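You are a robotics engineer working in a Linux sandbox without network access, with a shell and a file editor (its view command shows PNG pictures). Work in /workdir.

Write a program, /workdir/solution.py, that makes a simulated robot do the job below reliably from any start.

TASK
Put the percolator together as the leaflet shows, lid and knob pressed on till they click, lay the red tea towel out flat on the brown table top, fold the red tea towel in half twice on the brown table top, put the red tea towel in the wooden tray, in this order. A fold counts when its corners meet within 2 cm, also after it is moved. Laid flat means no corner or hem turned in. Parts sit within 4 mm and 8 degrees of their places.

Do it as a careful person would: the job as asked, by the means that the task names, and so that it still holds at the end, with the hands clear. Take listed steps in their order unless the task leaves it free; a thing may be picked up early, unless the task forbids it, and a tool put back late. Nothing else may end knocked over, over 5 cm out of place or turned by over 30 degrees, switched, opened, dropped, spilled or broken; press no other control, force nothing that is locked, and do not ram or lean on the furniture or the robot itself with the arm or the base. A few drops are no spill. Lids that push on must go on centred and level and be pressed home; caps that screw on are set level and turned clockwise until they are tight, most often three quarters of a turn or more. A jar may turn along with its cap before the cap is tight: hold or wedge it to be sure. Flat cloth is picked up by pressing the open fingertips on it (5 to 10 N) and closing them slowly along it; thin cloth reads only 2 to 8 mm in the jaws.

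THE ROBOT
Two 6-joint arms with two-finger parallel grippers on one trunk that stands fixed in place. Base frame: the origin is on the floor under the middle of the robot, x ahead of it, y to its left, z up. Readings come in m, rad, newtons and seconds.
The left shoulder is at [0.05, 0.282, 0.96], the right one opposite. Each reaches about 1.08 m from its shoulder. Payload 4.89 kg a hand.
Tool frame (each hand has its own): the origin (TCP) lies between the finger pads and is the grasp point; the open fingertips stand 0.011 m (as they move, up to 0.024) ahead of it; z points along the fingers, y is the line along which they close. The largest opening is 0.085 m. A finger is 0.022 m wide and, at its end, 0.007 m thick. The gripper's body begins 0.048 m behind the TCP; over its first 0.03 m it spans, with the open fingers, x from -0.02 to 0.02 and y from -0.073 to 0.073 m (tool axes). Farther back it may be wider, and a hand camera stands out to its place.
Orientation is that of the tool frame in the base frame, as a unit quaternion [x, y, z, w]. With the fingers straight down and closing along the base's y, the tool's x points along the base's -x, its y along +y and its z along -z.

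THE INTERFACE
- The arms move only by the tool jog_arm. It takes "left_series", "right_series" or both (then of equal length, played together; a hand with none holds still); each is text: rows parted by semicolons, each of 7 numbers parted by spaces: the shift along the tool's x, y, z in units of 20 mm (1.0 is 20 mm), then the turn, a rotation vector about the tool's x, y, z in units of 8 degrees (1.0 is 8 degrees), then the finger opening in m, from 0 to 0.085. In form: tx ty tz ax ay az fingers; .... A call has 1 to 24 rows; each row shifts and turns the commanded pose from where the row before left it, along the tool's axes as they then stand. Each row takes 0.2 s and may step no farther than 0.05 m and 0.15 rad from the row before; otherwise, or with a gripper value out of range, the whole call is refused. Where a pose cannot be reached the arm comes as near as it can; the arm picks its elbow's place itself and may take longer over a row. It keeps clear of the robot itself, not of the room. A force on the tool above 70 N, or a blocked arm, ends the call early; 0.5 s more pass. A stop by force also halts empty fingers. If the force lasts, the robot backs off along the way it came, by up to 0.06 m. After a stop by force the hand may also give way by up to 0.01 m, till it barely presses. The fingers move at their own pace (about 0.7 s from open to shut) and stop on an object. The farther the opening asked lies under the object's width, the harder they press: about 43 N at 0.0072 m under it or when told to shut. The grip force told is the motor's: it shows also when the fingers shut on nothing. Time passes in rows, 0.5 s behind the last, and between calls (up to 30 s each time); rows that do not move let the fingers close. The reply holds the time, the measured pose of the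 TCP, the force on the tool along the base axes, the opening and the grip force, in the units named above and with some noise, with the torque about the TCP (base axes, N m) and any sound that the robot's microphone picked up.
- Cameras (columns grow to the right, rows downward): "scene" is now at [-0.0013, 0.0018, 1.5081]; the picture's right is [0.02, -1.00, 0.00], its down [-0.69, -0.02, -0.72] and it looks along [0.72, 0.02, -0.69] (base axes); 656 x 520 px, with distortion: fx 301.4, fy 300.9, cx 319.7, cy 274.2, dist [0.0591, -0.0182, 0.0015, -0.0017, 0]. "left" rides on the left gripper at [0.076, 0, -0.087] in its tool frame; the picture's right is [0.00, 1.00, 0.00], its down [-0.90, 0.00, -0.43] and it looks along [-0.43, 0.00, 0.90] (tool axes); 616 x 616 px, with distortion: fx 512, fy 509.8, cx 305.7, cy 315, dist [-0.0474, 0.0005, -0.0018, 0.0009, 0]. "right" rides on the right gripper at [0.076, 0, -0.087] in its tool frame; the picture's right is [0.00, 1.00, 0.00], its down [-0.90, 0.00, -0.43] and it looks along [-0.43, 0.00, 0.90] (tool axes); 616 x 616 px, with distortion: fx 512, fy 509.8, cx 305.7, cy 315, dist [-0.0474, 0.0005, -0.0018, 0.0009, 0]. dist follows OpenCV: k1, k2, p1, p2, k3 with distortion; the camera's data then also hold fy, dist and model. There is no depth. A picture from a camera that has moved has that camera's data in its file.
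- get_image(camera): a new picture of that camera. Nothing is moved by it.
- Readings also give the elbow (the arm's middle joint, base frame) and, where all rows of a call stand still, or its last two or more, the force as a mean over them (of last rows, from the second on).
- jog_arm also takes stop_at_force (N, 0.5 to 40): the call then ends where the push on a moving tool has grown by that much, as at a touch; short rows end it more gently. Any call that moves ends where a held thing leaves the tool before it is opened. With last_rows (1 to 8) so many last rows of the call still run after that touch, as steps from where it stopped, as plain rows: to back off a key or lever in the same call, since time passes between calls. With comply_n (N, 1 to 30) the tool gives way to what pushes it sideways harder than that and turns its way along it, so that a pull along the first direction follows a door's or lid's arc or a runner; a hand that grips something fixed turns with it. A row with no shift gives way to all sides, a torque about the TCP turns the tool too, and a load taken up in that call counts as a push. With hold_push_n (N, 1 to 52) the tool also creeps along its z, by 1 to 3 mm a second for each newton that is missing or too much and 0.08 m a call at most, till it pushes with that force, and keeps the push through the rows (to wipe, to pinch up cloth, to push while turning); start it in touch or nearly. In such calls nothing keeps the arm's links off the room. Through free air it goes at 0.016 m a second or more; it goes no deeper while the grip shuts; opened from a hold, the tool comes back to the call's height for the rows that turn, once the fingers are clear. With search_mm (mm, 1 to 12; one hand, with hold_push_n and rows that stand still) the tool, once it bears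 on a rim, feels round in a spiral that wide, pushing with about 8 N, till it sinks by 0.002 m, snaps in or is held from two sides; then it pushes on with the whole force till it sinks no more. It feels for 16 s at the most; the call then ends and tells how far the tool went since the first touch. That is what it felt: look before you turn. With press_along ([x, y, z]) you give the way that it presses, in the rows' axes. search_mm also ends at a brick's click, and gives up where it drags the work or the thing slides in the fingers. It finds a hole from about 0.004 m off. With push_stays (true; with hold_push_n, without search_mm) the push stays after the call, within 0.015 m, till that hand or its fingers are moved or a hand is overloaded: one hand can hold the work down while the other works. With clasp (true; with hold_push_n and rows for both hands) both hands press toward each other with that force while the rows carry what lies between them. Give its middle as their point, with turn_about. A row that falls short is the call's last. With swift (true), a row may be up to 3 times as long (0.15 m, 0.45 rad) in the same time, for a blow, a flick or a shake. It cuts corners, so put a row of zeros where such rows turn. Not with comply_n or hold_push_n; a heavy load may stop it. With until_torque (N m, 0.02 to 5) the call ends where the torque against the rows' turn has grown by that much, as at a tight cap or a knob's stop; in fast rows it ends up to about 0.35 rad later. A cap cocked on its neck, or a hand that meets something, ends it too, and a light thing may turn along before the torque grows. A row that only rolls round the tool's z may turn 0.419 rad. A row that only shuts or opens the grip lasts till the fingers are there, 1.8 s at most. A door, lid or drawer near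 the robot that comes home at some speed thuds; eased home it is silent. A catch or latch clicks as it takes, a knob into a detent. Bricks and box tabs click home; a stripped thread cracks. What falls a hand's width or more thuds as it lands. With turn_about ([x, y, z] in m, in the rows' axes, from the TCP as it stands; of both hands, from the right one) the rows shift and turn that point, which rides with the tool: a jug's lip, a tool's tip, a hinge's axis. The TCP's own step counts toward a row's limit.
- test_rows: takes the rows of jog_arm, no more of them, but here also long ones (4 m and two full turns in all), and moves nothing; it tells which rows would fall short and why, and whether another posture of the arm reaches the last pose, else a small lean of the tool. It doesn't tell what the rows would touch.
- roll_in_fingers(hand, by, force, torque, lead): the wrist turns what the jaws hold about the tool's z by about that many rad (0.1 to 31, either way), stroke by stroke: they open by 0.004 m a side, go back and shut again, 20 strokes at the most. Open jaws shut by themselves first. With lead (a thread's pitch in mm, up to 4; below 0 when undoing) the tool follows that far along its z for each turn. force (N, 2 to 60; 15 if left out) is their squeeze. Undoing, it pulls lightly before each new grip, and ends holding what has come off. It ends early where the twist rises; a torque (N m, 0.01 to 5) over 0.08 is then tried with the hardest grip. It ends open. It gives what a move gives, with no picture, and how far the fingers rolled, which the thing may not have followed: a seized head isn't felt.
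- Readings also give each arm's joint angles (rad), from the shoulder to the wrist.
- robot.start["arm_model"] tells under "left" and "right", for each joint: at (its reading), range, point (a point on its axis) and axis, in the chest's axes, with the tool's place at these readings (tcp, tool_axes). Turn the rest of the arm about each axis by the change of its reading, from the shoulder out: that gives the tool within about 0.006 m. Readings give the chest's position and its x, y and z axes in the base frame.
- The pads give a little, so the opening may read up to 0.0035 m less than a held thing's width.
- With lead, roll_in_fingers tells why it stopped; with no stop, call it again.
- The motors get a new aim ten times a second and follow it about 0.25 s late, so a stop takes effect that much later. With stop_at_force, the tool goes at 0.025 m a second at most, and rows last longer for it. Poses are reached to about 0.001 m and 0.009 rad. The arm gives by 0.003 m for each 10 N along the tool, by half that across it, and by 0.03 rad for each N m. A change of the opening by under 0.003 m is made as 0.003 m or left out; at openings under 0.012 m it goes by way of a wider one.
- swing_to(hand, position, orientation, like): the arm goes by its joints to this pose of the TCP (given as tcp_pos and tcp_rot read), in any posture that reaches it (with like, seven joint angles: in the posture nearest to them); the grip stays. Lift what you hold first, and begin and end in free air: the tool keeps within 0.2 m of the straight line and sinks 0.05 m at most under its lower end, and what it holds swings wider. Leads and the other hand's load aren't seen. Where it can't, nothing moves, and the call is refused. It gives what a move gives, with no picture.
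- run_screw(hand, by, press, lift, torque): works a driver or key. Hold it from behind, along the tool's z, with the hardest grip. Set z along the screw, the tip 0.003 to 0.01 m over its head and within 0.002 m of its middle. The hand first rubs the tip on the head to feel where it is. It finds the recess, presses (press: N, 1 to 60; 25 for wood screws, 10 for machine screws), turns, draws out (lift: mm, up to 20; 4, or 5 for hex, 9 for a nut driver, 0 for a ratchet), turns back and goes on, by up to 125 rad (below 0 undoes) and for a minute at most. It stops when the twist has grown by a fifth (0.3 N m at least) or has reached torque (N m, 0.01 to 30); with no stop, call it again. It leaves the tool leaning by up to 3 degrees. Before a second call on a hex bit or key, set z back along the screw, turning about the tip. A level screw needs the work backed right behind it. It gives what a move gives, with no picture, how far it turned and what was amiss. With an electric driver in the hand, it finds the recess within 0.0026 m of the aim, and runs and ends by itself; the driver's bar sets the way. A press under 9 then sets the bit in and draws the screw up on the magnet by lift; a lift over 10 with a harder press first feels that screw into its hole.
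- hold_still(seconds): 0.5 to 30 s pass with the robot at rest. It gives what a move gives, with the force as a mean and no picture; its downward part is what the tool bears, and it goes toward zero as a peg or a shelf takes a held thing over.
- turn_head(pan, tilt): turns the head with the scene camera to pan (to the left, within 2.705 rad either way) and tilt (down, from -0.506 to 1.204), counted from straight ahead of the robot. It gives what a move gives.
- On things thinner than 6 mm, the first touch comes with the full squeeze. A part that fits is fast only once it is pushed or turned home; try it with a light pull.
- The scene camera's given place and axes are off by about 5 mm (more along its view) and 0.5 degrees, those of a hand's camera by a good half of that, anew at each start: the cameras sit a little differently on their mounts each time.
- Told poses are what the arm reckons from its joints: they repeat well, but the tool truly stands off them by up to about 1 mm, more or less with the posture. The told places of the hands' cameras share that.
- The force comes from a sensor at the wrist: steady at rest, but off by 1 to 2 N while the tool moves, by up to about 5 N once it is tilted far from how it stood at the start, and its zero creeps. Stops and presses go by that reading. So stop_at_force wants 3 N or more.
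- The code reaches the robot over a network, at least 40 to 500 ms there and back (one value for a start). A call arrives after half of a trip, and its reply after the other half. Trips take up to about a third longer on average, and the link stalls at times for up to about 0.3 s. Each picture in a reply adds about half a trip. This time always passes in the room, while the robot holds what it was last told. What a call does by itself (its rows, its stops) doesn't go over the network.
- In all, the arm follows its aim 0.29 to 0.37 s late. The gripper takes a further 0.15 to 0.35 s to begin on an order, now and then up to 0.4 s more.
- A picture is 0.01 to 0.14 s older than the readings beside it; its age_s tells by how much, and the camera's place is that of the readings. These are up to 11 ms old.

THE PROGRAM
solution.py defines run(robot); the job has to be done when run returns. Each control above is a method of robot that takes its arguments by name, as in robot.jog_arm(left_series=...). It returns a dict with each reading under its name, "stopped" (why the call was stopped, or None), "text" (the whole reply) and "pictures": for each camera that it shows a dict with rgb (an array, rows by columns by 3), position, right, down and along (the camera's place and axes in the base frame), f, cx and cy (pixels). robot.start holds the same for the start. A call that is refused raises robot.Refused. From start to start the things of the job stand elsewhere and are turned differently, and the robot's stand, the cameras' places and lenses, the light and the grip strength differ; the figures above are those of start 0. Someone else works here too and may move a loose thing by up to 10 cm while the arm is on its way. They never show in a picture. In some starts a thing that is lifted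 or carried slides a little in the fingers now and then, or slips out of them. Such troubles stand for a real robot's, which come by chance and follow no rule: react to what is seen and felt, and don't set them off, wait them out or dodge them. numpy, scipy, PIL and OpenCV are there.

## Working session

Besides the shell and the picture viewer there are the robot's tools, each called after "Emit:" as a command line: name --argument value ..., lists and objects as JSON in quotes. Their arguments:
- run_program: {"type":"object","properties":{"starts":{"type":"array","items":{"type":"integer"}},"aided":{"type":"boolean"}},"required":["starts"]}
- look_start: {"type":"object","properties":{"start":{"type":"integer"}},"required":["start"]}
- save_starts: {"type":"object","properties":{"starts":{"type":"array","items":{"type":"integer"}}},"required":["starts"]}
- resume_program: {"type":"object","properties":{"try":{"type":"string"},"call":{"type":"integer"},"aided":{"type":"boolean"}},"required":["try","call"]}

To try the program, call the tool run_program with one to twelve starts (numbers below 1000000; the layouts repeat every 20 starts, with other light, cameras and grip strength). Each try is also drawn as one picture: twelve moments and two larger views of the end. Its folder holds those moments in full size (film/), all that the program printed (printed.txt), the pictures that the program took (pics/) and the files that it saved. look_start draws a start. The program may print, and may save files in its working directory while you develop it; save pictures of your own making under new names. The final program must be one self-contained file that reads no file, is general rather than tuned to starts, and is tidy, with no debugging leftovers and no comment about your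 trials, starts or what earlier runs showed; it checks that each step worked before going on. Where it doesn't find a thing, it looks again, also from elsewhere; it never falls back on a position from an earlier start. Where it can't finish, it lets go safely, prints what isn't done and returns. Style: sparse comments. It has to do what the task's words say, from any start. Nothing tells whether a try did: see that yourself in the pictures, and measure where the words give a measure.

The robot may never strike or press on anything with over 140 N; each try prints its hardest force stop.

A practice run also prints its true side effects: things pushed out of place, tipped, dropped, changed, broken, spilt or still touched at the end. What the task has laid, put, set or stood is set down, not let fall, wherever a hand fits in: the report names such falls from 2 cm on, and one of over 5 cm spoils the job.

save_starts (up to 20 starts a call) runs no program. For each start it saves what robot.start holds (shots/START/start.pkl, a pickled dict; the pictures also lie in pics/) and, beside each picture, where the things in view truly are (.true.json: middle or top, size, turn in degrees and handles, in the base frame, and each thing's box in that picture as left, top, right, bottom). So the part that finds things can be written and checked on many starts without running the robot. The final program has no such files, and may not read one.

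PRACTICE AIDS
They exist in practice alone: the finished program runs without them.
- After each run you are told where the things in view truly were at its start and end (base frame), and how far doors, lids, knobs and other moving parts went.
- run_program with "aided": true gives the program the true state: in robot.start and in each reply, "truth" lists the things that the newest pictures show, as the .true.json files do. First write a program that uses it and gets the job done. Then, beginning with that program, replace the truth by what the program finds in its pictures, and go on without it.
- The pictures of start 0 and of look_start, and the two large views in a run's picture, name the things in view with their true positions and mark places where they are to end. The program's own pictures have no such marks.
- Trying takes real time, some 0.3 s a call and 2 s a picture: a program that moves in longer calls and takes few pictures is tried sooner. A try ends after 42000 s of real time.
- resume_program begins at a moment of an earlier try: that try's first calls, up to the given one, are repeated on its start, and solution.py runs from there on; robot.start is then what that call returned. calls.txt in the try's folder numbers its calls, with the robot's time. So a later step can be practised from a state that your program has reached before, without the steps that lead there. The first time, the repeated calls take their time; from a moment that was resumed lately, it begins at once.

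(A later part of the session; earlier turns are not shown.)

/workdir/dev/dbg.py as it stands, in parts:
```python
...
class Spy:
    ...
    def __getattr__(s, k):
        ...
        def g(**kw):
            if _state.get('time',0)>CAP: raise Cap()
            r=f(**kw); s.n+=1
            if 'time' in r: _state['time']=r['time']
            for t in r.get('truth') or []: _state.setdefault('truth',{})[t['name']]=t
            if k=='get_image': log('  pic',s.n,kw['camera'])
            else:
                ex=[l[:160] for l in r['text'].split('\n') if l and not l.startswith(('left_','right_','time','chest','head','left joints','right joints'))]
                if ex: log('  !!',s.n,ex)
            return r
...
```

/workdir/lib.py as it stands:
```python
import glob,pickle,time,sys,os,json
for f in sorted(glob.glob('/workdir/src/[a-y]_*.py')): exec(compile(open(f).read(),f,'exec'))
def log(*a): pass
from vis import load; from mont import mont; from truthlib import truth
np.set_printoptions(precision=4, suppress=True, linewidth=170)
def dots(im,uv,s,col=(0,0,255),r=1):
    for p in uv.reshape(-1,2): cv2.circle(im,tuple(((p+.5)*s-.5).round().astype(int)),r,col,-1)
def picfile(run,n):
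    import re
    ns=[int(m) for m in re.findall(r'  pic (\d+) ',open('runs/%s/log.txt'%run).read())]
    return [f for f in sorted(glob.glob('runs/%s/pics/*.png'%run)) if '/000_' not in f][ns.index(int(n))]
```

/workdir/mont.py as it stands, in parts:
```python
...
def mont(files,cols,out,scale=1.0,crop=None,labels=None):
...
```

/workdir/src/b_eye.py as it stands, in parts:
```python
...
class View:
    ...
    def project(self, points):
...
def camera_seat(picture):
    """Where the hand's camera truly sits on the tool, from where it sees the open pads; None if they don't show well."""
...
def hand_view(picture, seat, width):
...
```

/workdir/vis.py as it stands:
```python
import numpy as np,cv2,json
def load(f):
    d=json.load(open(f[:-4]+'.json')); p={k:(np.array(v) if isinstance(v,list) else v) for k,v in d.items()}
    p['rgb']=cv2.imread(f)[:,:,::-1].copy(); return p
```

```bash
cd /workdir; for s in 212 213 214 221; do echo "=== $s"; grep -v "  pic\|locate\|held\|press\| in \[" runs/045_start$s/log.txt | cut -c1-230; done
```

```text
=== 212
  2.5 == pump stem
 11.3 down [0.1109 0.4475 0.4512] [-0.6 -0.2  0.2]
 26.9 DROPPED pump stem table {'centre': [0.865, -0.403, 0.754], 'tilt': 101, 'foot_top_z': [0.709, 0.8]}
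 32.1 fallen? [ 0.7967 -0.2934  0.74  ] [-0. -0.  1.] 0.46
 36.4 fallen? [ 0.8708 -0.3469  0.7671] [-0.0837 -0.9714 -0.2224] 0.8
 43.3 examine pump stem [ 0.8711 -0.3488  0.7662] [-0.1209 -0.9822 -0.1436] 98 0.66 {'centre': [0.865, -0.403, 0.754], 'tilt': 101, 'foot_top_z': [0.709, 0.8]}
 43.3 right [ 0.86   -0.4391  0.7682] [ 32.0132  -3.9394   0.     -97.0153] [ 0.6549 -0.42    0.8297] [ -0. -66.   0.   0.] [ 0.67 -0.42  0.74] [ 0. -0.  1.]
 58.8 down [-0.4387  0.5698  0.5829] [-0.5  0.3  0.3]
 60.1 across [(array([ 0.8601, -0.4386,  0.7684]), 7.6, array([-1.,  0.,  0.]))] {'own_corners': [[0.746, 0.125, 0.744], [0.837, 0.179, 0.747], [0.995, 0.202, 0.741], [0.849, 0.03, 0.742]], 'lies_open': 0.3, 'top_z': 0.795} 
 70.0 upright [(array([ 0.6558, -0.4203,  0.8432]), 7.6, array([-2., -1.,  1.]))] {'own_corners': [[0.746, 0.125, 0.744], [0.837, 0.179, 0.747], [0.995, 0.202, 0.741], [0.849, 0.03, 0.742]], 'lies_open': 0.3, 'top_z': 0.795} 
 72.9   !! 36 ["stopped in row 11 (right hand): the force on the tool changed by as much as was asked; the commanded pose now lies on the row's line, as far along as the tool g"]
 72.9 stood [ 0.3556 -0.3     2.4968] [-0.9 -0.9  1.5] {'centre': [0.674, -0.42, 0.799], 'tilt': 2, 'foot_top_z': [0.74, 0.858]}
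 80.9 fallen? [ 0.6728 -0.4213  0.7401] [-0.  0.  1.] 0.77
 87.8 examine pump stem [ 0.6735 -0.421   0.7418] [-0.0114 -0.0013  0.9999] 1 0.78 {'centre': [0.672, -0.42, 0.798], 'tilt': 0, 'foot_top_z': [0.74, 0.856]}
 97.9 down [0.0501 0.7111 0.2098] [-0.6 -0.3  0.2]
109.5   !! 55 ["stopped in row 2 (right hand): the force on the tool changed by as much as was asked; the commanded pose now lies on the row's line, as far along as the tool go"]
112.5 seated [0.6717 0.016  4.2102] 0.51 {'centre': [0.904, -0.161, 0.802], 'tilt': 0, 'foot_top_z': [0.744, 0.86]}
112.5 fitted {'centre': [0.904, -0.161, 0.802], 'tilt': 0, 'foot_top_z': [0.744, 0.86]}
112.5 == basket
118.6 down [0.3061 0.0836 0.1587] [-0.4 -0.4  0.4]
134.4 DROPPED basket table {'centre': [0.758, -0.305, 0.759], 'tilt': 0, 'foot_top_z': [0.74, 0.778]}
139.6 fallen? [ 0.7596 -0.3059  0.7402] [-0.  0.  1.] 0.94
148.4 examine basket [ 0.7589 -0.3059  0.7411] [ 0.0029 -0.0082  1.    ] 0 0.93 {'centre': [0.758, -0.305, 0.759], 'tilt': 0, 'foot_top_z': [0.74, 0.778]}
148.4 mouth 0.72
158.1 down [ 0.5144  0.4389 -0.3934] [-0.3 -0.2  1.1]
170.3   !! 88 ["stopped in row 14 (right hand): the force on the tool changed by as much as was asked; the commanded pose now lies on the row's line, as far along as the tool g"]
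173.3 seated [ 1.3374 -0.2622 65.1865] 0.67 {'centre': [0.905, -0.161, 0.824], 'tilt': 0, 'foot_top_z': [0.805, 0.843]}
173.3 fitted {'centre': [0.905, -0.161, 0.824], 'tilt': 0, 'foot_top_z': [0.805, 0.843]}
173.3 == spreader disc
179.5 down [-0.1033 -0.4227 -0.2714] [-0.4 -0.1  0.3]
187.9   !! 100 ["stopped in row 6 (right hand): the force on the tool changed by as much as was asked; the commanded pose now lies on the row's line, as far along as the tool go"]
195.1   !! 105 ["stopped in row 4 (right hand): the force on the tool changed by as much as was asked; the commanded pose now lies on the row's line, as far along as the tool go"]
198.1 seated [  1.2525  -0.3112 103.1995] 0.86 {'centre': [0.905, -0.161, 0.85], 'tilt': 0, 'foot_top_z': [0.843, 0.857]}
198.1 fitted {'centre': [0.905, -0.161, 0.85], 'tilt': 0, 'foot_top_z': [0.843, 0.857]}
198.1 == lid
204.8 down [-0.2077  0.257   0.4276] [-0.3 -0.6  0.2]
214.8   !! 118 ["stopped in row 2 (right hand): the force on the tool changed by as much as was asked; the commanded pose now lies on the row's line, as far along as the tool go"]
216.5   !! 119 ['heard: snap']
222.4 seated [  0.0895  -0.7231 118.862 ] 0.96 {'centre': [0.903, -0.162, 0.873], 'tilt': 0, 'foot_top_z': [0.858, 0.887]}
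222.4 fitted {'centre': [0.903, -0.162, 0.873], 'tilt': 0, 'foot_top_z': [0.858, 0.887]}
222.4 == knob
229.0 down [ 0.207  -0.1307  0.5604] [-0.5 -0.3  0.3]
246.1 DROPPED knob table {'centre': [0.76, -0.335, 0.753], 'tilt': 180, 'foot_top_z': [0.74, 0.766]}
251.5 fallen? [ 0.7619 -0.335   0.7401] [-0.  0.  1.] 0.91
257.4 examine knob [ 0.7615 -0.3357  0.7435] [-0.0413 -0.0064  0.9991] 2 0.81 {'centre': [0.76, -0.335, 0.753], 'tilt': 180, 'foot_top_z': [0.74, 0.766]}
257.4 mouth 0.41
267.1 down [ 0.4501  0.2289 -0.4719] [-0.1 -0.4  0.1]
277.9   !! 154 ["stopped in row 5 (right hand): the force on the tool changed by as much as was asked; the commanded pose now lies on the row's line, as far along as the tool go"]
287.2   !! 161 ["stopped in row 4 (right hand): the force on the tool changed by as much as was asked; the commanded pose now lies on the row's line, as far along as the tool go"]
296.8   !! 168 ["stopped in row 4 (right hand): the force on the tool changed by as much as was asked; the commanded pose now lies on the row's line, as far along as the tool go"]
306.4   !! 175 ["stopped in row 5 (right hand): the force on the tool changed by as much as was asked; the commanded pose now lies on the row's line, as far along as the tool go"]
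316.0   !! 182 ["stopped in row 5 (right hand): the force on the tool changed by as much as was asked; the commanded pose now lies on the row's line, as far along as the tool go"]
325.4   !! 189 ["stopped in row 4 (right hand): the force on the tool changed by as much as was asked; the commanded pose now lies on the row's line, as far along as the tool go"]
329.8 STOP Trouble('the knob would not go into its place')
336.2   !! 194 ["stopped in row 9 (right hand): the force on the tool changed by as much as was asked; the commanded pose now lies on the row's line, as far along as the tool go"]
=== 213
  9.8 == pump stem
 16.9 down [-0.2897 -0.4209 -0.2441] [-0.2  0.4  1.7]
 26.9   !! 15 ['the right forearm leant on something, up to 61 N', 'stops so far: 1', 'stopped in row 6 (right hand): the arm was blocked (forearm on something outside); the commanded pose is now the measured one']
 28.4   !! 16 ['the right forearm leant on something, up to 16 N', 'stops so far: 1']
 31.0   !! 17 ['the right forearm leant on something, up to 16 N', 'stops so far: 1']
 32.4   !! 18 ['the right forearm leant on something, up to 16 N', 'stops so far: 1']
 32.4 DROPPED pump stem table {'centre': [0.878, 0.007, 0.798], 'tilt': 0, 'foot_top_z': [0.74, 0.856]}
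 34.2   !! 20 ['stops so far: 1']
 38.5   !! 21 ['right hand out of reach, approached as far as the arm can: row 16 (row 16: joint 3 at its end (1 is at the shoulder); short by 0.005 m and 0.052 rad)', 'stops so far: 1']
 38.5 fallen? [0.8784 0.0056 0.7401] [0. 0. 1.] 0.83
 43.3   !! 23 ['stops so far: 1']
 45.5   !! 25 ['stops so far: 1']
 45.5 examine pump stem [0.8776 0.006  0.7419] [0.0062 0.0022 1.    ] 0 0.75 {'centre': [0.878, 0.007, 0.798], 'tilt': 0, 'foot_top_z': [0.74, 0.856]}
 51.6   !! 27 ['stops so far: 1']
 53.4   !! 29 ['stops so far: 1']
 55.4   !! 30 ['stops so far: 1']
 55.4 down [-0.1446  0.3813 -0.0493] [-0.7  0.   0.9]
 57.0   !! 31 ['stops so far: 1']
 59.6   !! 32 ['stops so far: 1']
 62.7   !! 34 ['stops so far: 1']
 64.7   !! 35 ['stops so far: 1']
 65.9   !! 36 ['stops so far: 1', "stopped in row 2 (right hand): the force on the tool changed by as much as was asked; the commanded pose now lies on the row's line, as far along as the tool go"]
 67.3   !! 37 ['stops so far: 1']
 69.0   !! 38 ['stops so far: 1']
 69.0 seated [ 0.3252 -0.923   3.977 ] 0.47 {'centre': [0.842, -0.104, 0.802], 'tilt': 0, 'foot_top_z': [0.744, 0.86]}
 69.0 fitted {'centre': [0.842, -0.104, 0.802], 'tilt': 0, 'foot_top_z': [0.744, 0.86]}
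 69.0 == basket
 72.1   !! 40 ['stops so far: 1']
 73.8   !! 42 ['stops so far: 1']
 75.2   !! 43 ['stops so far: 1']
 75.2 down [-0.3747 -0.4291  0.1044] [0.  0.5 1.2]
 76.8   !! 44 ['stops so far: 1']
 78.4   !! 45 ['stops so far: 1']
 80.3   !! 46 ['stops so far: 1']
 83.6   !! 47 ['stops so far: 1']
 85.8   !! 48 ['stops so far: 1']
 87.2   !! 49 ['stops so far: 1']
 89.8   !! 50 ['stops so far: 1']
 91.3   !! 51 ['stops so far: 1']
 91.3 DROPPED basket table {'centre': [0.705, -0.236, 0.759], 'tilt': 0, 'foot_top_z': [0.74, 0.778]}
 93.3   !! 53 ['stops so far: 1']
 97.1   !! 54 ['stops so far: 1']
 97.1 fallen? [ 0.7055 -0.2369  0.7402] [-0.  0.  1.] 0.94
103.7   !! 56 ['stops so far: 1']
105.7   !! 58 ['stops so far: 1']
105.7 examine basket [ 0.7055 -0.2367  0.7405] [-0.0154 -0.0075  0.9999] 1 0.92 {'centre': [0.705, -0.236, 0.759], 'tilt': 0, 'foot_top_z': [0.74, 0.778]}
105.7 mouth 0.75
113.1   !! 60 ['stops so far: 1']
115.4   !! 62 ['stops so far: 1']
117.2   !! 63 ['stops so far: 1']
117.2 fallen? [ 0.778  -0.2689  0.7401] [-0.  0.  1.] 0.93
123.3   !! 65 ['stops so far: 1']
125.4   !! 67 ['stops so far: 1']
125.4 examine basket [ 0.7784 -0.2687  0.7404] [-0.0074  0.0061  1.    ] 1 0.95 {'centre': [0.778, -0.267, 0.759], 'tilt': 0, 'foot_top_z': [0.74, 0.778]}
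125.4 mouth 0.78
132.8   !! 69 ['stops so far: 1']
134.7   !! 71 ['stops so far: 1']
136.1   !! 72 ['stops so far: 1']
136.1 down [-0.1316 -0.7656  0.617 ] [-0.8 -0.4  1.2]
137.7   !! 73 ['stops so far: 1']
141.5   !! 74 ['stops so far: 1']
144.6   !! 76 ['stops so far: 1']
146.6   !! 77 ['stops so far: 1']
150.3   !! 78 ['stops so far: 1', "stopped in row 14 (right hand): the force on the tool changed by as much as was asked; the commanded pose now lies on the row's line, as far along as the tool g"]
151.5   !! 79 ['stops so far: 1']
153.1   !! 80 ['stops so far: 1']
153.1 seated [ 0.8591 -1.2728 65.2332] 0.63 {'centre': [0.843, -0.104, 0.824], 'tilt': 0, 'foot_top_z': [0.805, 0.843]}
153.1 fitted {'centre': [0.843, -0.104, 0.824], 'tilt': 0, 'foot_top_z': [0.805, 0.843]}
153.1 == spreader disc
156.3   !! 82 ['stops so far: 1']
158.1   !! 84 ['stops so far: 1']
159.5   !! 85 ['stops so far: 1']
159.5 down [ 0.5939  0.164  -0.7081] [0.3 0.6 0.3]
161.1   !! 86 ['stops so far: 1']
164.3   !! 87 ['stops so far: 1']
166.4   !! 89 ['stops so far: 1']
168.4   !! 90 ['stops so far: 1']
170.2   !! 91 ['stops so far: 1', "stopped in row 5 (right hand): the force on the tool changed by as much as was asked; the commanded pose now lies on the row's line, as far along as the tool go"]
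171.6   !! 92 ['stops so far: 1']
173.2   !! 93 ['stops so far: 1']
173.2 seated [  0.5237  -1.3518 103.2317] 0.9 {'centre': [0.842, -0.104, 0.85], 'tilt': 0, 'foot_top_z': [0.843, 0.857]}
173.2 fitted {'centre': [0.842, -0.104, 0.85], 'tilt': 0, 'foot_top_z': [0.843, 0.857]}
173.2 == lid
176.4   !! 95 ['stops so far: 1']
178.2   !! 97 ['stops so far: 1']
179.7   !! 98 ['stops so far: 1']
179.7 down [-0.0461 -0.0118  0.1531] [0.  0.2 0.7]
181.3   !! 99 ['stops so far: 1']
184.1   !! 100 ['stops so far: 1']
186.1   !! 102 ['stops so far: 1']
188.1   !! 103 ['stops so far: 1']
189.3   !! 104 ['stops so far: 1', "stopped in row 2 (right hand): the force on the tool changed by as much as was asked; the commanded pose now lies on the row's line, as far along as the tool go"]
191.2   !! 105 ['heard: snap', 'stops so far: 1']
192.6   !! 106 ['stops so far: 1']
193.8   !! 107 ['stops so far: 1']
195.2   !! 108 ['stops so far: 1']
196.8   !! 109 ['stops so far: 1']
196.8 seated [  0.1258  -0.4176 118.5193] 0.96 {'centre': [0.842, -0.103, 0.873], 'tilt': 0, 'foot_top_z': [0.858, 0.887]}
196.8 fitted {'centre': [0.842, -0.103, 0.873], 'tilt': 0, 'foot_top_z': [0.858, 0.887]}
196.8 == knob
200.2   !! 111 ['stops so far: 1']
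201.9   !! 113 ['stops so far: 1']
203.5   !! 114 ['stops so far: 1']
203.5 down [-0.4459 -0.1716  0.0398] [-0.2 -0.2  0.8]
205.8   !! 115 ['stops so far: 1']
209.8   !! 116 ['stops so far: 1']
211.2   !! 117 ['heard: thud', 'stops so far: 1']
213.8   !! 118 ['stops so far: 1']
215.3   !! 119 ['stops so far: 1']
215.3 DROPPED knob pot {'centre': [0.829, -0.434, 0.755], 'tilt': 90, 'foot_top_z': [0.735, 0.775]}
216.9   !! 121 ['stops so far: 1']
219.3   !! 122 ['stops so far: 1']
219.3 fallen? [ 1.052  -0.0922  0.7399] [ 0. -0.  1.] 0.55
222.8   !! 124 ['stops so far: 1']
222.8 fallen? [ 1.0516 -0.1975  0.74  ] [0. 0. 1.] 0.5
226.6   !! 126 ['stops so far: 1']
226.6 fallen? [ 0.8185 -0.4458  0.7562] [ 0.7311  0.6565 -0.1858] 0.79
231.7   !! 128 ['stops so far: 1']
233.8   !! 130 ['stops so far: 1']
233.8 examine knob [ 0.8371 -0.426   0.7562] [-0.6365 -0.7615 -0.1222] 97 0.68 {'centre': [0.829, -0.434, 0.755], 'tilt': 90, 'foot_top_z': [0.735, 0.775]}
239.5   !! 132 ['stops so far: 1']
239.5 mouth 0.14
239.5 right [ 0.8217 -0.4444  0.7677] [  23.801   -19.8943    0.     -129.8908] [ 0.6556 -0.42    0.7624] [  0. -66.   0.   0.] [ 0.67 -0.42  0.74] [ 0. -0.  1.]
241.2   !! 134 ['stops so far: 1']
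244.8   !! 135 ['stops so far: 1']
248.2   !! 136 ['stops so far: 1']
250.2   !! 137 ['stops so far: 1']
251.7   !! 138 ['stops so far: 1']
253.9   !! 139 ['stops so far: 1']
253.9 down [-0.0256  0.4656  0.0533] [-0.1  0.9  2.8]
255.5   !! 140 ['stops so far: 1']
255.5 across [(array([ 0.8216, -0.4439,  0.7678]), 29.9, array([-0.,  1.,  3.]))] {'own_corners': [[0.842, 0.189, 0.741], [0.946, 0.221, 0.741], [1.087, 0.255, 0.741], [0.928, 0.081, 0.741]], 'lies_open': 0.31, 'top_z': 0.796} 
257.9   !! 142 ['stops so far: 1']
261.4   !! 143 ['stops so far: 1']
264.7   !! 144 ['stops so far: 1']
266.9   !! 145 ['stops so far: 1']
266.9 upright [(array([ 0.6551, -0.4208,  0.7766]), 29.9, array([-1.,  3.,  6.]))] {'own_corners': [[0.842, 0.189, 0.741], [0.946, 0.221, 0.741], [1.087, 0.255, 0.741], [0.928, 0.081, 0.741]], 'lies_open': 0.31, 'top_z': 0.796} 
270.0   !! 147 ['stops so far: 1', "stopped in row 11 (right hand): the force on the tool changed by as much as was asked; the commanded pose now lies on the row's line, as far along as the tool g"]
270.0 stood [ 0.4516 -0.2     2.4103] [-0.3  3.3  6. ] {'centre': [0.671, -0.42, 0.754], 'tilt': 173, 'foot_top_z': [0.739, 0.769]}
271.4   !! 148 ['stops so far: 1']
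273.2   !! 149 ['stops so far: 1']
275.4   !! 150 ['stops so far: 1']
278.3   !! 151 ['stops so far: 1']
278.3 fallen? [ 0.6772 -0.4226  0.7451] [-0.2039  0.0588  0.9772] 1.0
282.0   !! 153 ['stops so far: 1']
284.0   !! 155 ['stops so far: 1']
284.0 examine knob [ 0.6729 -0.42    0.7408] [-0.0401 -0.0364  0.9985] 3 0.8 {'centre': [0.672, -0.42, 0.753], 'tilt': 180, 'foot_top_z': [0.74, 0.766]}
284.0 mouth 0.36
288.1   !! 157 ['stops so far: 1']
290.0   !! 159 ['stops so far: 1']
291.6   !! 160 ['stops so far: 1']
291.6 down [ 0.3095 -0.3942  0.0466] [-0.3  0.5  0.6]
293.2   !! 161 ['stops so far: 1']
297.9   !! 162 ['stops so far: 1']
300.0   !! 164 ['stops so far: 1']
301.6   !! 165 ['stops so far: 1', "stopped in row 5 (right hand): the force on the tool changed by as much as was asked; the commanded pose now lies on the row's line, as far along as the tool go"]
303.5   !! 166 ['stops so far: 1']
304.9   !! 167 ['stops so far: 1']
306.1   !! 168 ['stops so far: 1']
307.7   !! 169 ['stops so far: 1']
309.8   !! 171 ['stops so far: 1']
311.4   !! 172 ['stops so far: 1', "stopped in row 5 (right hand): the force on the tool changed by as much as was asked; the commanded pose now lies on the row's line, as far along as the tool go"]
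313.2   !! 173 ['stops so far: 1']
314.6   !! 174 ['stops so far: 1']
316.2   !! 175 ['stops so far: 1']
318.2   !! 177 ['stops so far: 1']
319.8   !! 178 ['stops so far: 1', "stopped in row 4 (right hand): the force on the tool changed by as much as was asked; the commanded pose now lies on the row's line, as far along as the tool go"]
321.6   !! 179 ['stops so far: 1']
323.0   !! 180 ['stops so far: 1']
324.2   !! 181 ['stops so far: 1']
326.7   !! 182 ['stops so far: 1']
328.8   !! 184 ['stops so far: 1']
330.1   !! 185 ['stops so far: 1', "stopped in row 3 (right hand): the force on the tool changed by as much as was asked; the commanded pose now lies on the row's line, as far along as the tool go"]
332.0   !! 186 ['stops so far: 1']
333.4   !! 187 ['stops so far: 1']
334.6   !! 188 ['stops so far: 1']
336.2   !! 189 ['stops so far: 1']
338.2   !! 191 ['stops so far: 1']
339.8   !! 192 ['stops so far: 1', "stopped in row 5 (right hand): the force on the tool changed by as much as was asked; the commanded pose now lies on the row's line, as far along as the tool go"]
341.6   !! 193 ['stops so far: 1']
343.0   !! 194 ['stops so far: 1']
344.2   !! 195 ['stops so far: 1']
345.9   !! 196 ['stops so far: 1']
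347.9   !! 198 ['stops so far: 1']
349.4   !! 199 ['stops so far: 1', "stopped in row 4 (right hand): the force on the tool changed by as much as was asked; the commanded pose now lies on the row's line, as far along as the tool go"]
351.2   !! 200 ['stops so far: 1']
352.7   !! 201 ['stops so far: 1']
353.9   !! 202 ['stops so far: 1']
353.9 STOP Trouble('the knob would not go into its place')
358.5   !! 203 ['stops so far: 1']
361.0   !! 204 ['stops so far: 1', "stopped in row 9 (right hand): the force on the tool changed by as much as was asked; the commanded pose now lies on the row's line, as far along as the tool go"]
362.4   !! 205 ['stops so far: 1']
364.4   !! 206 ['stops so far: 1']
=== 214
 10.5 == pump stem
 16.8 down [0.1676 0.0317 0.3586] [0.9 0.4 0.8]
 23.8   !! 16 ['right hand out of reach, approached as far as the arm can: row 8 (row 8: the arm would meet the other arm; short by 0.006 m and 0.052 rad)']
 24.9   !! 17 ['right hand out of reach, approached as far as the arm can: row 2 (row 2: the arm would meet the other arm; short by 0.009 m and 0.087 rad)']
 26.0   !! 18 ['right hand out of reach, approached as far as the arm can: row 2 (row 2: the arm would meet the other arm; short by 0.009 m and 0.087 rad)']
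 26.0 STOP Trouble('the arm does not come round')
 31.9   !! 20 ["stopped in row 9 (right hand): the force on the tool changed by as much as was asked; the commanded pose now lies on the row's line, as far along as the tool go"]
=== 221
  2.2 == pump stem
 10.0 down [ 0.5877 -0.7617  0.272 ] [-0.6  0.3  0.4]
 25.3 DROPPED pump stem table {'centre': [0.649, -0.358, 0.755], 'tilt': 101, 'foot_top_z': [0.71, 0.799]}
 30.9 fallen? [ 0.6671 -0.4123  0.7644] [-0.3138  0.923  -0.2228] 0.73
 37.2 examine pump stem [ 0.6671 -0.4118  0.7646] [-0.3094  0.9288 -0.204 ] 102 0.63 {'centre': [0.649, -0.358, 0.755], 'tilt': 101, 'foot_top_z': [0.71, 0.799]}
 37.2 right [ 0.6384 -0.3255  0.7657] [-33.9372 -11.3036   0.     108.4216] [ 0.6504 -0.42    0.8288] [ -0. -66.   0.   0.] [ 0.67 -0.42  0.74] [0. 0. 1.]
 52.7 down [ 1.0212  0.141  -0.2089] [ 0.2  0.1 -0.5]
 54.2 across [(array([ 0.6392, -0.3255,  0.7655]), 8.1, array([ 0.,  1., -1.]))] {'own_corners': [[0.814, 0.126, 0.741], [0.916, 0.17, 0.741], [1.091, 0.172, 0.741], [0.908, 0.026, 0.741]], 'lies_open': 0.29, 'top_z': 0.801} 
 64.0 upright [(array([ 0.6508, -0.42  ,  0.8425]), 8.1, array([-0.,  1.,  1.]))] {'own_corners': [[0.814, 0.126, 0.741], [0.916, 0.17, 0.741], [1.091, 0.172, 0.741], [0.908, 0.026, 0.741]], 'lies_open': 0.29, 'top_z': 0.801} 
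 67.3   !! 34 ["stopped in row 13 (right hand): the force on the tool changed by as much as was asked; the commanded pose now lies on the row's line, as far along as the tool g"]
 67.3 stood [ 0.1801  0.2    -0.3604] [-0.8  1.1  1.4] {'centre': [0.669, -0.419, 0.798], 'tilt': 1, 'foot_top_z': [0.74, 0.857]}
 75.0 fallen? [ 0.6697 -0.4188  0.7401] [-0. -0.  1.] 0.77
 81.4 examine pump stem [ 0.6706 -0.4186  0.7412] [-0.0074 -0.0019  1.    ] 0 0.71 {'centre': [0.67, -0.419, 0.798], 'tilt': 0, 'foot_top_z': [0.74, 0.856]}
 90.5 down [-0.7184  0.1302  0.0322] [0.  0.  1.1]
101.5   !! 53 ["stopped in row 2 (right hand): the force on the tool changed by as much as was asked; the commanded pose now lies on the row's line, as far along as the tool go"]
104.4 seated [-0.6074 -0.0081  4.3747] 0.46 {'centre': [0.888, -0.155, 0.802], 'tilt': 0, 'foot_top_z': [0.744, 0.86]}
104.4 fitted {'centre': [0.888, -0.155, 0.802], 'tilt': 0, 'foot_top_z': [0.744, 0.86]}
104.4 == basket
111.3 down [0.1911 0.7044 0.4187] [-0.1  0.5  0.6]
126.5 DROPPED basket table {'centre': [0.722, -0.2, 0.759], 'tilt': 0, 'foot_top_z': [0.74, 0.778]}
132.1 fallen? [ 0.7217 -0.1984  0.7407] [-0.0168 -0.0155  0.9997] 0.98
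140.4 examine basket [ 0.7211 -0.199   0.7405] [ 0.0029 -0.0156  0.9999] 1 0.91 {'centre': [0.722, -0.2, 0.759], 'tilt': 0, 'foot_top_z': [0.74, 0.778]}
140.4 mouth 0.68
150.2 down [-0.0523 -0.2824  0.2284] [-0.7  0.1  0.8]
162.2   !! 87 ["stopped in row 14 (right hand): the force on the tool changed by as much as was asked; the commanded pose now lies on the row's line, as far along as the tool g"]
165.1 seated [-0.6481  1.0808 65.9605] 0.6 {'centre': [0.887, -0.153, 0.824], 'tilt': 0, 'foot_top_z': [0.805, 0.843]}
165.1 fitted {'centre': [0.887, -0.153, 0.824], 'tilt': 0, 'foot_top_z': [0.805, 0.843]}
165.1 == spreader disc
171.1 down [-0.1958 -0.3047 -0.0494] [-0.1  0.2  0.9]
181.3   !! 100 ["stopped in row 5 (right hand): the force on the tool changed by as much as was asked; the commanded pose now lies on the row's line, as far along as the tool go"]
184.0 seated [ -0.6221   1.3577 104.1186] 0.88 {'centre': [0.888, -0.153, 0.85], 'tilt': 0, 'foot_top_z': [0.843, 0.857]}
184.0 fitted {'centre': [0.888, -0.153, 0.85], 'tilt': 0, 'foot_top_z': [0.843, 0.857]}
184.0 == lid
190.0 down [ 0.036   0.4697 -0.4708] [-0.4  0.1  0.6]
199.7   !! 113 ["stopped in row 2 (right hand): the force on the tool changed by as much as was asked; the commanded pose now lies on the row's line, as far along as the tool go"]
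201.4   !! 114 ['heard: snap']
208.0 seated [  0.2674   0.7315 117.6808] 0.94 {'centre': [0.888, -0.154, 0.873], 'tilt': 0, 'foot_top_z': [0.858, 0.887]}
208.0 fitted {'centre': [0.888, -0.154, 0.873], 'tilt': 0, 'foot_top_z': [0.858, 0.887]}
208.0 == knob
214.4 down [0.3077 0.5271 0.1278] [-0.4  0.4  0.6]
221.3   !! 127 ['heard: thud']
225.3 DROPPED knob pot {'centre': [0.967, -0.214, 0.755], 'tilt': 90, 'foot_top_z': [0.738, 0.772]}
229.1 fallen? [ 0.9718 -0.2048  0.7586] [-0.5965 -0.7988 -0.0777] 0.72
235.7 examine knob [ 0.9736 -0.2044  0.7552] [-0.5608 -0.8278 -0.0177] 91 0.62 {'centre': [0.967, -0.214, 0.755], 'tilt': 90, 'foot_top_z': [0.738, 0.772]}
241.4 mouth 0.14
241.4 right [ 0.9616 -0.2268  0.7691] [  35.8868  -11.6296    0.     -127.8173] [ 0.6553 -0.4204  0.765 ] [  0. -55.   0.   0.] [ 0.67 -0.42  0.74] [ 0. -0.  1.]
255.8 down [-0.5217  0.6687 -0.4445] [-0.8  0.1  1.2]
258.0 across [(array([ 0.961 , -0.2261,  0.7687]), 30.0, array([-1.,  0.,  1.]))] {'own_corners': [[0.814, 0.126, 0.741], [0.916, 0.17, 0.741], [1.091, 0.172, 0.741], [0.908, 0.026, 0.741]], 'lies_open': 0.29, 'top_z': 0.801} 
269.2 upright [(array([ 0.655 , -0.4196,  0.7785]), 30.0, array([-1.,  1.,  0.]))] {'own_corners': [[0.814, 0.126, 0.741], [0.916, 0.17, 0.741], [1.091, 0.172, 0.741], [0.908, 0.026, 0.741]], 'lies_open': 0.29, 'top_z': 0.801} 
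272.4   !! 153 ["stopped in row 12 (right hand): the force on the tool changed by as much as was asked; the commanded pose now lies on the row's line, as far along as the tool g"]
272.4 stood [ 0.555  -0.3203  0.0216] [-1.1  0.7  1.4] {'centre': [0.671, -0.42, 0.753], 'tilt': 179, 'foot_top_z': [0.74, 0.767]}
280.2 fallen? [ 0.6717 -0.4208  0.7409] [-0.0233  0.0287  0.9993] 0.9
285.7 examine knob [ 0.6721 -0.4194  0.7417] [-0.061  -0.0088  0.9981] 4 0.97 {'centre': [0.672, -0.42, 0.753], 'tilt': 180, 'foot_top_z': [0.74, 0.766]}
285.7 mouth 0.45
285.7 right [ 0.6844 -0.4146  0.7606] [-21.6314  57.6173   0.      19.7422] [ 0.662  -0.12    0.7693] [  0.  25.   0. 180.] [ 0.67  -0.12   0.755] [-1.  0. -0.]
292.9   !! 164 ['right hand out of reach, approached as far as the arm can: row 12 (row 12: joint 3 at its end (1 is at the shoulder); short by 0.006 m and 0.035 rad)']
294.1   !! 165 ['right hand out of reach, approached as far as the arm can: row 2 (row 2: joint 3 at its end (1 is at the shoulder); short by 0.005 m and 0.035 rad)']
295.2   !! 166 ['right hand out of reach, approached as far as the arm can: row 2 (row 2: joint 3 at its end (1 is at the shoulder); short by 0.005 m and 0.035 rad)']
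295.2 STOP Trouble('the arm does not come round')
```

```bash
cd /workdir && sed -i "s/if l and not l.startswith(('left_',/if l and not l.startswith(('stops so far','left_',/" dev/dbg.py && for s in 215 216 217 218 219 220 222 223; do echo "=== $s"; grep "DROPPED\|examine\|mouth\|stood\|leant\|out of reach\|STOP\| right \[" runs/045_start$s/log.txt | cut -c1-190; done; python3 - <<'E'
from lib import *
import re
ims=[];labs=[]
for s in range(212,224):
    run='045_start%d'%s; n=None; last=None
    seat=camera_seat(load('runs/%s/pics/000_right.png'%run))
    for l in open('runs/%s/log.txt'%run):
        m=re.search(r'  pic (\d+)',l)
        if m: n=m.group(1)
        m=re.search(r'examine (knob|basket) \[(.*?)\] \[(.*?)\]',l)
        if m: last=(m.group(1),np.array(m.group(2).split(),float),np.array(m.group(3).split(),float))
        if 'mouth' in l and (last[0]=='knob' or last[2][2]<0.7):
            v=hand_view(load(picfile(run,n)),seat,0.085); c=np.clip(v.project(last[1]+0.013*last[2]).astype(int),50,566)
            ims.append(cv2.resize(v.rgb[c[1]-50:c[1]+50,c[0]-50:c[0]+50,::-1],None,fx=3,fy=3,interpolation=cv2.INTER_CUBIC)); labs.append('%d %s %s'%(s,n,l.split()[-1]))
mont(ims,5,'v/a.png',1,labels=labs)
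E
```

```text
=== 215
 41.2 DROPPED pump stem table {'centre': [0.677, 0.015, 0.755], 'tilt': 101, 'foot_top_z': [0.716, 0.793]}
 55.9 examine pump stem [ 0.7263 -0.0118  0.7648] [-0.8878  0.4405 -0.1336] 98 0.71 {'centre': [0.677, 0.015, 0.755], 'tilt': 101, 'foot_top_z': [0.716, 0.793]}
 55.9 right [0.6448 0.0286 0.7677] [-14.0788 -28.3754   0.     153.6111] [ 0.6549 -0.3     0.8297] [ -0. -66.   0.   0.] [ 0.67 -0.3   0.74] [0. 0. 1.]
 93.6 stood [ 0.7556 -0.6     1.8968] [ 0.  -1.   0.9] {'centre': [0.674, -0.3, 0.799], 'tilt': 2, 'foot_top_z': [0.74, 0.858]}
110.1 examine pump stem [ 0.6713 -0.3014  0.7418] [-0.0152 -0.0046  0.9999] 1 0.68 {'centre': [0.672, -0.301, 0.798], 'tilt': 0, 'foot_top_z': [0.74, 0.856]}
157.4   !! 74 ['the right forearm leant on something, up to 75 N', 'hardest press of base, trunk or arm so far: 73 N', 'stops so far: 1', 'stopped in row 7 (right hand): the arm was blocked 
159.0   !! 75 ['the right forearm leant on something, up to 15 N', 'hardest press of base, trunk or arm so far: 73 N', 'stops so far: 1']
161.9   !! 76 ['the right forearm leant on something, up to 15 N', 'hardest press of base, trunk or arm so far: 73 N', 'stops so far: 1']
163.5   !! 77 ['the right forearm leant on something, up to 15 N', 'hardest press of base, trunk or arm so far: 73 N', 'stops so far: 1']
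163.5 DROPPED basket table {'centre': [0.877, -0.532, 0.759], 'tilt': 0, 'foot_top_z': [0.74, 0.778]}
179.2 examine basket [ 0.8758 -0.5329  0.7403] [ 0.0036 -0.0049  1.    ] 0 0.97 {'centre': [0.877, -0.532, 0.759], 'tilt': 0, 'foot_top_z': [0.74, 0.778]}
179.2 mouth 0.8
279.0 DROPPED knob pot {'centre': [0.751, -0.433, 0.013], 'tilt': 180, 'foot_top_z': [0.0, 0.026]}
319.9 examine knob [ 0.994 -0.261  0.761] [-0.4119 -0.2374  0.8798] 28 0.54 {'centre': [0.751, -0.433, 0.013], 'tilt': 180, 'foot_top_z': [0.0, 0.026]}
319.9 mouth 0.0
344.9 examine knob [ 0.994  -0.116   0.7505] [-0.4255 -0.2299  0.8752] 29 0.42 {'centre': [0.751, -0.433, 0.013], 'tilt': 180, 'foot_top_z': [0.0, 0.026]}
398.1 examine knob [ 0.8005 -0.206   0.8825] [-0.4547  0.14    0.8796] 28 0.36 {'centre': [0.751, -0.433, 0.013], 'tilt': 180, 'foot_top_z': [0.0, 0.026]}
398.1 STOP Trouble('the knob was not found')
=== 216
 35.9 DROPPED pump stem table {'centre': [0.65, -0.063, 0.804], 'tilt': 7, 'foot_top_z': [0.742, 0.865]}
 49.8 examine pump stem [ 0.6559 -0.0706  0.7403] [-0.0007 -0.0013  1.    ] 0 0.7 {'centre': [0.654, -0.069, 0.798], 'tilt': 0, 'foot_top_z': [0.74, 0.856]}
 92.5   !! 50 ['the right forearm leant on something, up to 87 N', 'hardest press of base, trunk or arm so far: 48 N', 'stops so far: 1', 'stopped in row 6 (right hand): the arm was blocked 
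 93.9   !! 51 ['the right forearm leant on something, up to 10 N', 'hardest press of base, trunk or arm so far: 48 N', 'stops so far: 1']
 96.7   !! 52 ['the right forearm leant on something, up to 7 N', 'hardest press of base, trunk or arm so far: 48 N', 'stops so far: 1']
 98.1   !! 53 ['the right forearm leant on something, up to 7 N', 'hardest press of base, trunk or arm so far: 48 N', 'stops so far: 1']
 98.1 DROPPED basket table {'centre': [0.875, -0.213, 0.759], 'tilt': 0, 'foot_top_z': [0.74, 0.778]}
114.1 examine basket [ 0.8749 -0.2155  0.742 ] [-0.0038  0.0073  1.    ] 0 0.96 {'centre': [0.875, -0.213, 0.759], 'tilt': 0, 'foot_top_z': [0.74, 0.778]}
114.1 mouth 0.78
211.8 DROPPED knob table {'centre': [0.958, -0.21, 0.015], 'tilt': 90, 'foot_top_z': [-0.005, 0.035]}
228.6 examine knob [ 0.9841 -0.1436  0.7669] [-0.4856  0.251   0.8374] 33 0.4 {'centre': [0.958, -0.21, 0.015], 'tilt': 90, 'foot_top_z': [-0.005, 0.035]}
248.2 examine knob [ 0.9895 -0.2422  0.7562] [-0.4603  0.1945  0.8662] 30 0.52 {'centre': [0.958, -0.21, 0.015], 'tilt': 90, 'foot_top_z': [-0.005, 0.035]}
248.2 mouth 0.0
278.9 examine knob [ 0.992  -0.1332  0.7666] [-0.3793 -0.2615  0.8875] 27 0.46 {'centre': [0.958, -0.21, 0.015], 'tilt': 90, 'foot_top_z': [-0.005, 0.035]}
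323.2 examine knob [ 0.8414 -0.1227  0.89  ] [-0.9976 -0.025   0.0651] 86 0.22 {'centre': [0.958, -0.21, 0.015], 'tilt': 90, 'foot_top_z': [-0.005, 0.035]}
323.2 STOP Trouble('the knob was not found')
=== 217
 34.5 DROPPED pump stem table {'centre': [0.88, -0.443, 0.755], 'tilt': 101, 'foot_top_z': [0.715, 0.794]}
 48.3 examine pump stem [ 0.8775 -0.3847  0.7696] [ 0.0418 -0.9721 -0.2307] 103 0.67 {'centre': [0.88, -0.443, 0.755], 'tilt': 101, 'foot_top_z': [0.715, 0.794]}
 48.3 right [ 0.8814 -0.4754  0.7655] [ 37.3045   1.604    0.     -87.538 ] [ 0.6531 -0.18    0.8293] [ -0. -66.   0.   0.] [ 0.67 -0.18  0.74] [ 0. -0.  1.]
 81.2 stood [ 0.6473 -0.7    -7.2547] [-1.7  0.1  0.2] {'centre': [0.691, -0.231, 0.809], 'tilt': 95, 'foot_top_z': [0.772, 0.847]}
 98.8 examine pump stem [ 0.7291 -0.2058  0.7664] [-0.0967 -0.9742 -0.2039] 102 0.59 {'centre': [0.722, -0.264, 0.755], 'tilt': 101, 'foot_top_z': [0.709, 0.8]}
 98.8 right [ 0.717  -0.2958  0.7679] [ 34.4403 -15.1833   0.     -94.321 ] [ 0.6498 -0.1789  0.8286] [  0. -66.   0.   0.] [ 0.67 -0.18  0.74] [ 0. -0.  1.]
133.0 stood [ 0.5975 -0.5929 -1.4084] [-1.5 -0.3  0.2] {'centre': [0.671, -0.18, 0.798], 'tilt': 0, 'foot_top_z': [0.74, 0.856]}
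151.1 examine pump stem [0.8987 0.0587 0.7662] [ 0.5862  0.7908 -0.1763] 100 0.3 {'centre': [0.671, -0.18, 0.798], 'tilt': 0, 'foot_top_z': [0.74, 0.856]}
169.1 examine pump stem [ 0.6719 -0.1789  0.7427] [-0.0088  0.0037  1.    ] 1 0.7 {'centre': [0.671, -0.18, 0.798], 'tilt': 0, 'foot_top_z': [0.74, 0.856]}
224.7 DROPPED basket table {'centre': [0.721, -0.107, 0.759], 'tilt': 0, 'foot_top_z': [0.74, 0.778]}
240.3 examine basket [ 0.721  -0.105   0.7413] [-0.002  -0.0098  0.9999] 1 0.95 {'centre': [0.721, -0.107, 0.759], 'tilt': 0, 'foot_top_z': [0.74, 0.778]}
240.3 mouth 0.82
345.6 DROPPED knob pot {'centre': [0.408, -0.659, 0.013], 'tilt': 180, 'foot_top_z': [0.0, 0.026]}
398.4 examine knob [ 0.9395 -0.1127  0.8958] [-0.4512 -0.2965  0.8417] 33 0.41 {'centre': [0.408, -0.659, 0.013], 'tilt': 180, 'foot_top_z': [0.0, 0.026]}
398.4 STOP Trouble('the knob was not found')
=== 218
 33.9 DROPPED pump stem table {'centre': [0.781, -0.438, 0.755], 'tilt': 101, 'foot_top_z': [0.709, 0.8]}
 45.8 examine pump stem [ 0.8176 -0.3932  0.7649] [-0.626  -0.7666 -0.143 ] 98 0.77 {'centre': [0.781, -0.438, 0.755], 'tilt': 101, 'foot_top_z': [0.709, 0.8]}
 45.8 right [ 0.7601 -0.4636  0.7669] [  24.9565  -20.3802    0.     -129.2361] [ 0.6549 -0.42    0.8297] [ -0. -66.   0.   0.] [ 0.67 -0.42  0.74] [ 0. -0.  1.]
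 77.4 stood [-0.2444  0.5     0.9968] [-1.5  0.  -2.7] {'centre': [0.671, -0.42, 0.799], 'tilt': 2, 'foot_top_z': [0.74, 0.858]}
 91.8 examine pump stem [ 0.6696 -0.4193  0.7426] [0.01   0.0031 0.9999] 1 0.75 {'centre': [0.669, -0.419, 0.798], 'tilt': 0, 'foot_top_z': [0.74, 0.856]}
136.6 DROPPED basket table {'centre': [0.714, -0.003, 0.759], 'tilt': 0, 'foot_top_z': [0.74, 0.778]}
149.9 examine basket [ 0.7144 -0.0019  0.7405] [ 0.0118 -0.0043  0.9999] 1 0.95 {'centre': [0.714, -0.003, 0.759], 'tilt': 0, 'foot_top_z': [0.74, 0.778]}
149.9 mouth 0.82
188.2 examine spreader disc [ 0.6921 -0.1168  0.7403] [-0.0053 -0.0064  1.    ] 0 0.96 {'centre': [0.691, -0.118, 0.747], 'tilt': 0, 'foot_top_z': [0.74, 0.754]}
255.7 DROPPED knob table {'centre': [0.794, -0.155, 0.753], 'tilt': 0, 'foot_top_z': [0.74, 0.766]}
266.9 examine knob [ 0.7943 -0.1544  0.7406] [-0.0397 -0.0067  0.9992] 2 0.86 {'centre': [0.794, -0.155, 0.753], 'tilt': 0, 'foot_top_z': [0.74, 0.766]}
266.9 mouth 0.0
=== 219
 31.9 DROPPED pump stem table {'centre': [0.69, -0.448, 0.755], 'tilt': 101, 'foot_top_z': [0.713, 0.796]}
 60.4 examine pump stem [ 0.9783 -0.2488  0.7661] [0.8621 0.0285 0.506 ] 60 0.34 {'centre': [0.69, -0.448, 0.755], 'tilt': 101, 'foot_top_z': [0.713, 0.796]}
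 75.6 examine pump stem [ 0.9005 -0.0668  0.7599] [-0.3735  0.1633  0.9132] 24 0.22 {'centre': [0.69, -0.448, 0.755], 'tilt': 101, 'foot_top_z': [0.713, 0.796]}
 95.3 examine pump stem [ 0.6976 -0.391   0.7651] [-0.1754 -0.9729 -0.151 ] 99 0.71 {'centre': [0.69, -0.448, 0.755], 'tilt': 101, 'foot_top_z': [0.713, 0.796]}
 95.3 right [ 0.6815 -0.4805  0.7665] [  32.164    -5.7987    0.     -100.2198] [ 0.6549 -0.42    0.8297] [  0. -66.   0.   0.] [ 0.67 -0.42  0.74] [ 0. -0.  1.]
127.3 stood [ 0.1556 -0.2    -0.0032] [ 2.7 -1.  -2.5] {'centre': [0.673, -0.421, 0.799], 'tilt': 2, 'foot_top_z': [0.74, 0.858]}
144.0 examine pump stem [ 0.6691 -0.4194  0.7427] [ 0.0009 -0.0062  1.    ] 0 0.77 {'centre': [0.671, -0.421, 0.798], 'tilt': 0, 'foot_top_z': [0.74, 0.856]}
195.8 DROPPED basket table {'centre': [0.643, -0.158, 0.759], 'tilt': 0, 'foot_top_z': [0.74, 0.778]}
211.7 examine basket [ 0.6413 -0.1571  0.7405] [-0.0005  0.0046  1.    ] 0 0.9 {'centre': [0.643, -0.158, 0.759], 'tilt': 0, 'foot_top_z': [0.74, 0.778]}
211.7 mouth 0.72
307.1 DROPPED knob pot {'centre': [0.271, -0.414, 0.013], 'tilt': 180, 'foot_top_z': [0.0, 0.026]}
357.2 examine knob [ 0.8957 -0.12    0.8859] [-0.4111 -0.15    0.8992] 26 0.37 {'centre': [0.271, -0.414, 0.013], 'tilt': 180, 'foot_top_z': [0.0, 0.026]}
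357.2 STOP Trouble('the knob was not found')
=== 220
 39.1 DROPPED pump stem table {'centre': [0.697, -0.25, 0.755], 'tilt': 101, 'foot_top_z': [0.71, 0.799]}
 54.2 examine pump stem [ 0.7498 -0.2745  0.7648] [-0.899   0.4185 -0.1287] 97 0.68 {'centre': [0.697, -0.25, 0.755], 'tilt': 101, 'foot_top_z': [0.71, 0.799]}
 54.2 right [ 0.6674 -0.2361  0.7682] [-13.25   -28.4625   0.     155.0368] [ 0.6549 -0.24    0.8297] [ -0. -66.   0.   0.] [ 0.67 -0.24  0.74] [0. 0. 1.]
 92.1 stood [-0.3444  0.2     0.6968] [1.6 0.2 1.3] {'centre': [0.673, -0.24, 0.799], 'tilt': 3, 'foot_top_z': [0.74, 0.859]}
108.3 examine pump stem [ 0.6719 -0.2397  0.7426] [-0.0057 -0.0034  1.    ] 0 0.71 {'centre': [0.67, -0.239, 0.798], 'tilt': 0, 'foot_top_z': [0.74, 0.856]}
154.7   !! 73 ['the right forearm leant on something, up to 34 N', 'stops so far: 1', 'stopped in row 7 (right hand): the arm was blocked; the commanded pose is now the measured one']
161.1 DROPPED basket table {'centre': [0.911, -0.422, 0.759], 'tilt': 0, 'foot_top_z': [0.74, 0.778]}
177.0 examine basket [ 0.9131 -0.4229  0.7405] [-0.0112 -0.0093  0.9999] 1 1.0 {'centre': [0.911, -0.422, 0.759], 'tilt': 0, 'foot_top_z': [0.74, 0.778]}
177.0 mouth 1.0
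279.8 DROPPED knob pot {'centre': [1.164, -0.237, 0.013], 'tilt': 180, 'foot_top_z': [0.0, 0.026]}
330.0 examine knob [ 0.9535 -0.2353  0.8941] [-0.4758 -0.1283  0.8701] 30 0.4 {'centre': [1.164, -0.237, 0.013], 'tilt': 180, 'foot_top_z': [0.0, 0.026]}
330.0 STOP Trouble('the knob was not found')
=== 222
 29.2 DROPPED pump stem table {'centre': [0.769, -0.213, 0.755], 'tilt': 101, 'foot_top_z': [0.715, 0.794]}
 42.7 examine pump stem [ 0.7848 -0.2695  0.7658] [-0.225   0.9526 -0.2049] 102 0.67 {'centre': [0.769, -0.213, 0.755], 'tilt': 101, 'foot_top_z': [0.715, 0.794]}
 42.7 right [ 0.758  -0.1827  0.7691] [-29.5089 -31.0227   0.     100.5755] [ 0.6476 -0.1833  0.828 ] [  0. -66.   0.   0.] [ 0.67 -0.18  0.74] [0. 0. 1.]
 74.7 stood [-0.3053  0.8676  0.6782] [-1.6  1.4 -1.5] {'centre': [0.672, -0.182, 0.799], 'tilt': 2, 'foot_top_z': [0.74, 0.858]}
 90.7 examine pump stem [ 0.6732 -0.1797  0.7422] [-0.0022 -0.0037  1.    ] 0 0.73 {'centre': [0.672, -0.18, 0.798], 'tilt': 0, 'foot_top_z': [0.74, 0.856]}
138.4 examine basket [ 0.6598 -0.4251  0.7412] [-0.0035 -0.0022  1.    ] 0 0.92 {'centre': [0.659, -0.425, 0.759], 'tilt': 0, 'foot_top_z': [0.74, 0.778]}
138.4 mouth 0.7
166.9 DROPPED basket table {'centre': [0.674, -0.444, 0.759], 'tilt': 0, 'foot_top_z': [0.74, 0.778]}
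181.4 examine basket [ 0.6754 -0.4438  0.7403] [0.0003 0.0059 1.    ] 0 0.95 {'centre': [0.674, -0.444, 0.759], 'tilt': 0, 'foot_top_z': [0.74, 0.778]}
181.4 mouth 0.72
282.3 DROPPED knob table {'centre': [0.8, -0.311, 0.755], 'tilt': 90, 'foot_top_z': [0.736, 0.774]}
303.1 examine knob [ 0.809  -0.3232  0.7567] [-0.5583  0.8259 -0.0788] 95 0.59 {'centre': [0.8, -0.311, 0.755], 'tilt': 90, 'foot_top_z': [0.736, 0.774]}
308.7 mouth 0.0
308.7 right [ 0.7911 -0.3072  0.7731] [-11.2046 -35.1359   0.     119.8091] [ 0.651  -0.4221  0.762 ] [ -0. -66.   0.  -0.] [ 0.67 -0.42  0.74] [0. 0. 1.]
340.8 stood [-0.0716  0.3822  0.2151] [-2.   1.  -1.1] {'centre': [0.673, -0.422, 0.754], 'tilt': 5, 'foot_top_z': [0.74, 0.769]}
356.3 examine knob [ 0.6745 -0.4222  0.7412] [-0.0363 -0.0014  0.9993] 2 0.9 {'centre': [0.674, -0.422, 0.753], 'tilt': 0, 'foot_top_z': [0.74, 0.766]}
356.3 mouth 0.0
=== 223
 38.4 DROPPED pump stem table {'centre': [0.766, -0.118, 0.755], 'tilt': 101, 'foot_top_z': [0.715, 0.794]}
 52.3 examine pump stem [ 0.8055 -0.0775  0.7655] [-0.714  -0.6873 -0.133 ] 98 0.71 {'centre': [0.766, -0.118, 0.755], 'tilt': 101, 'foot_top_z': [0.715, 0.794]}
 52.3 right [ 0.74   -0.1405  0.7685] [  21.9458  -22.7986    0.     -136.0918] [ 0.6549 -0.24    0.8297] [  0. -66.   0.   0.] [ 0.67 -0.24  0.74] [ 0. -0.  1.]
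 86.7 stood [0.0556 0.4    2.2968] [ 3.3 -2.4  1. ] {'centre': [0.673, -0.24, 0.799], 'tilt': 3, 'foot_top_z': [0.74, 0.858]}
103.3 examine pump stem [ 0.6702 -0.2394  0.7418] [-0.0014 -0.0068  1.    ] 0 0.75 {'centre': [0.671, -0.241, 0.798], 'tilt': 0, 'foot_top_z': [0.74, 0.856]}
156.5 DROPPED basket table {'centre': [0.85, -0.338, 0.759], 'tilt': 0, 'foot_top_z': [0.74, 0.778]}
171.7 examine basket [ 0.8497 -0.3365  0.7405] [-0.0178  0.0003  0.9998] 1 0.98 {'centre': [0.85, -0.338, 0.759], 'tilt': 0, 'foot_top_z': [0.74, 0.778]}
171.7 mouth 0.85
278.5 DROPPED knob table {'centre': [0.808, -0.161, 0.753], 'tilt': 0, 'foot_top_z': [0.74, 0.766]}
291.8 examine knob [ 0.8068 -0.1602  0.741 ] [-0.037   0.0207  0.9991] 2 0.79 {'centre': [0.808, -0.161, 0.753], 'tilt': 0, 'foot_top_z': [0.74, 0.766]}
291.8 mouth 0.0
```

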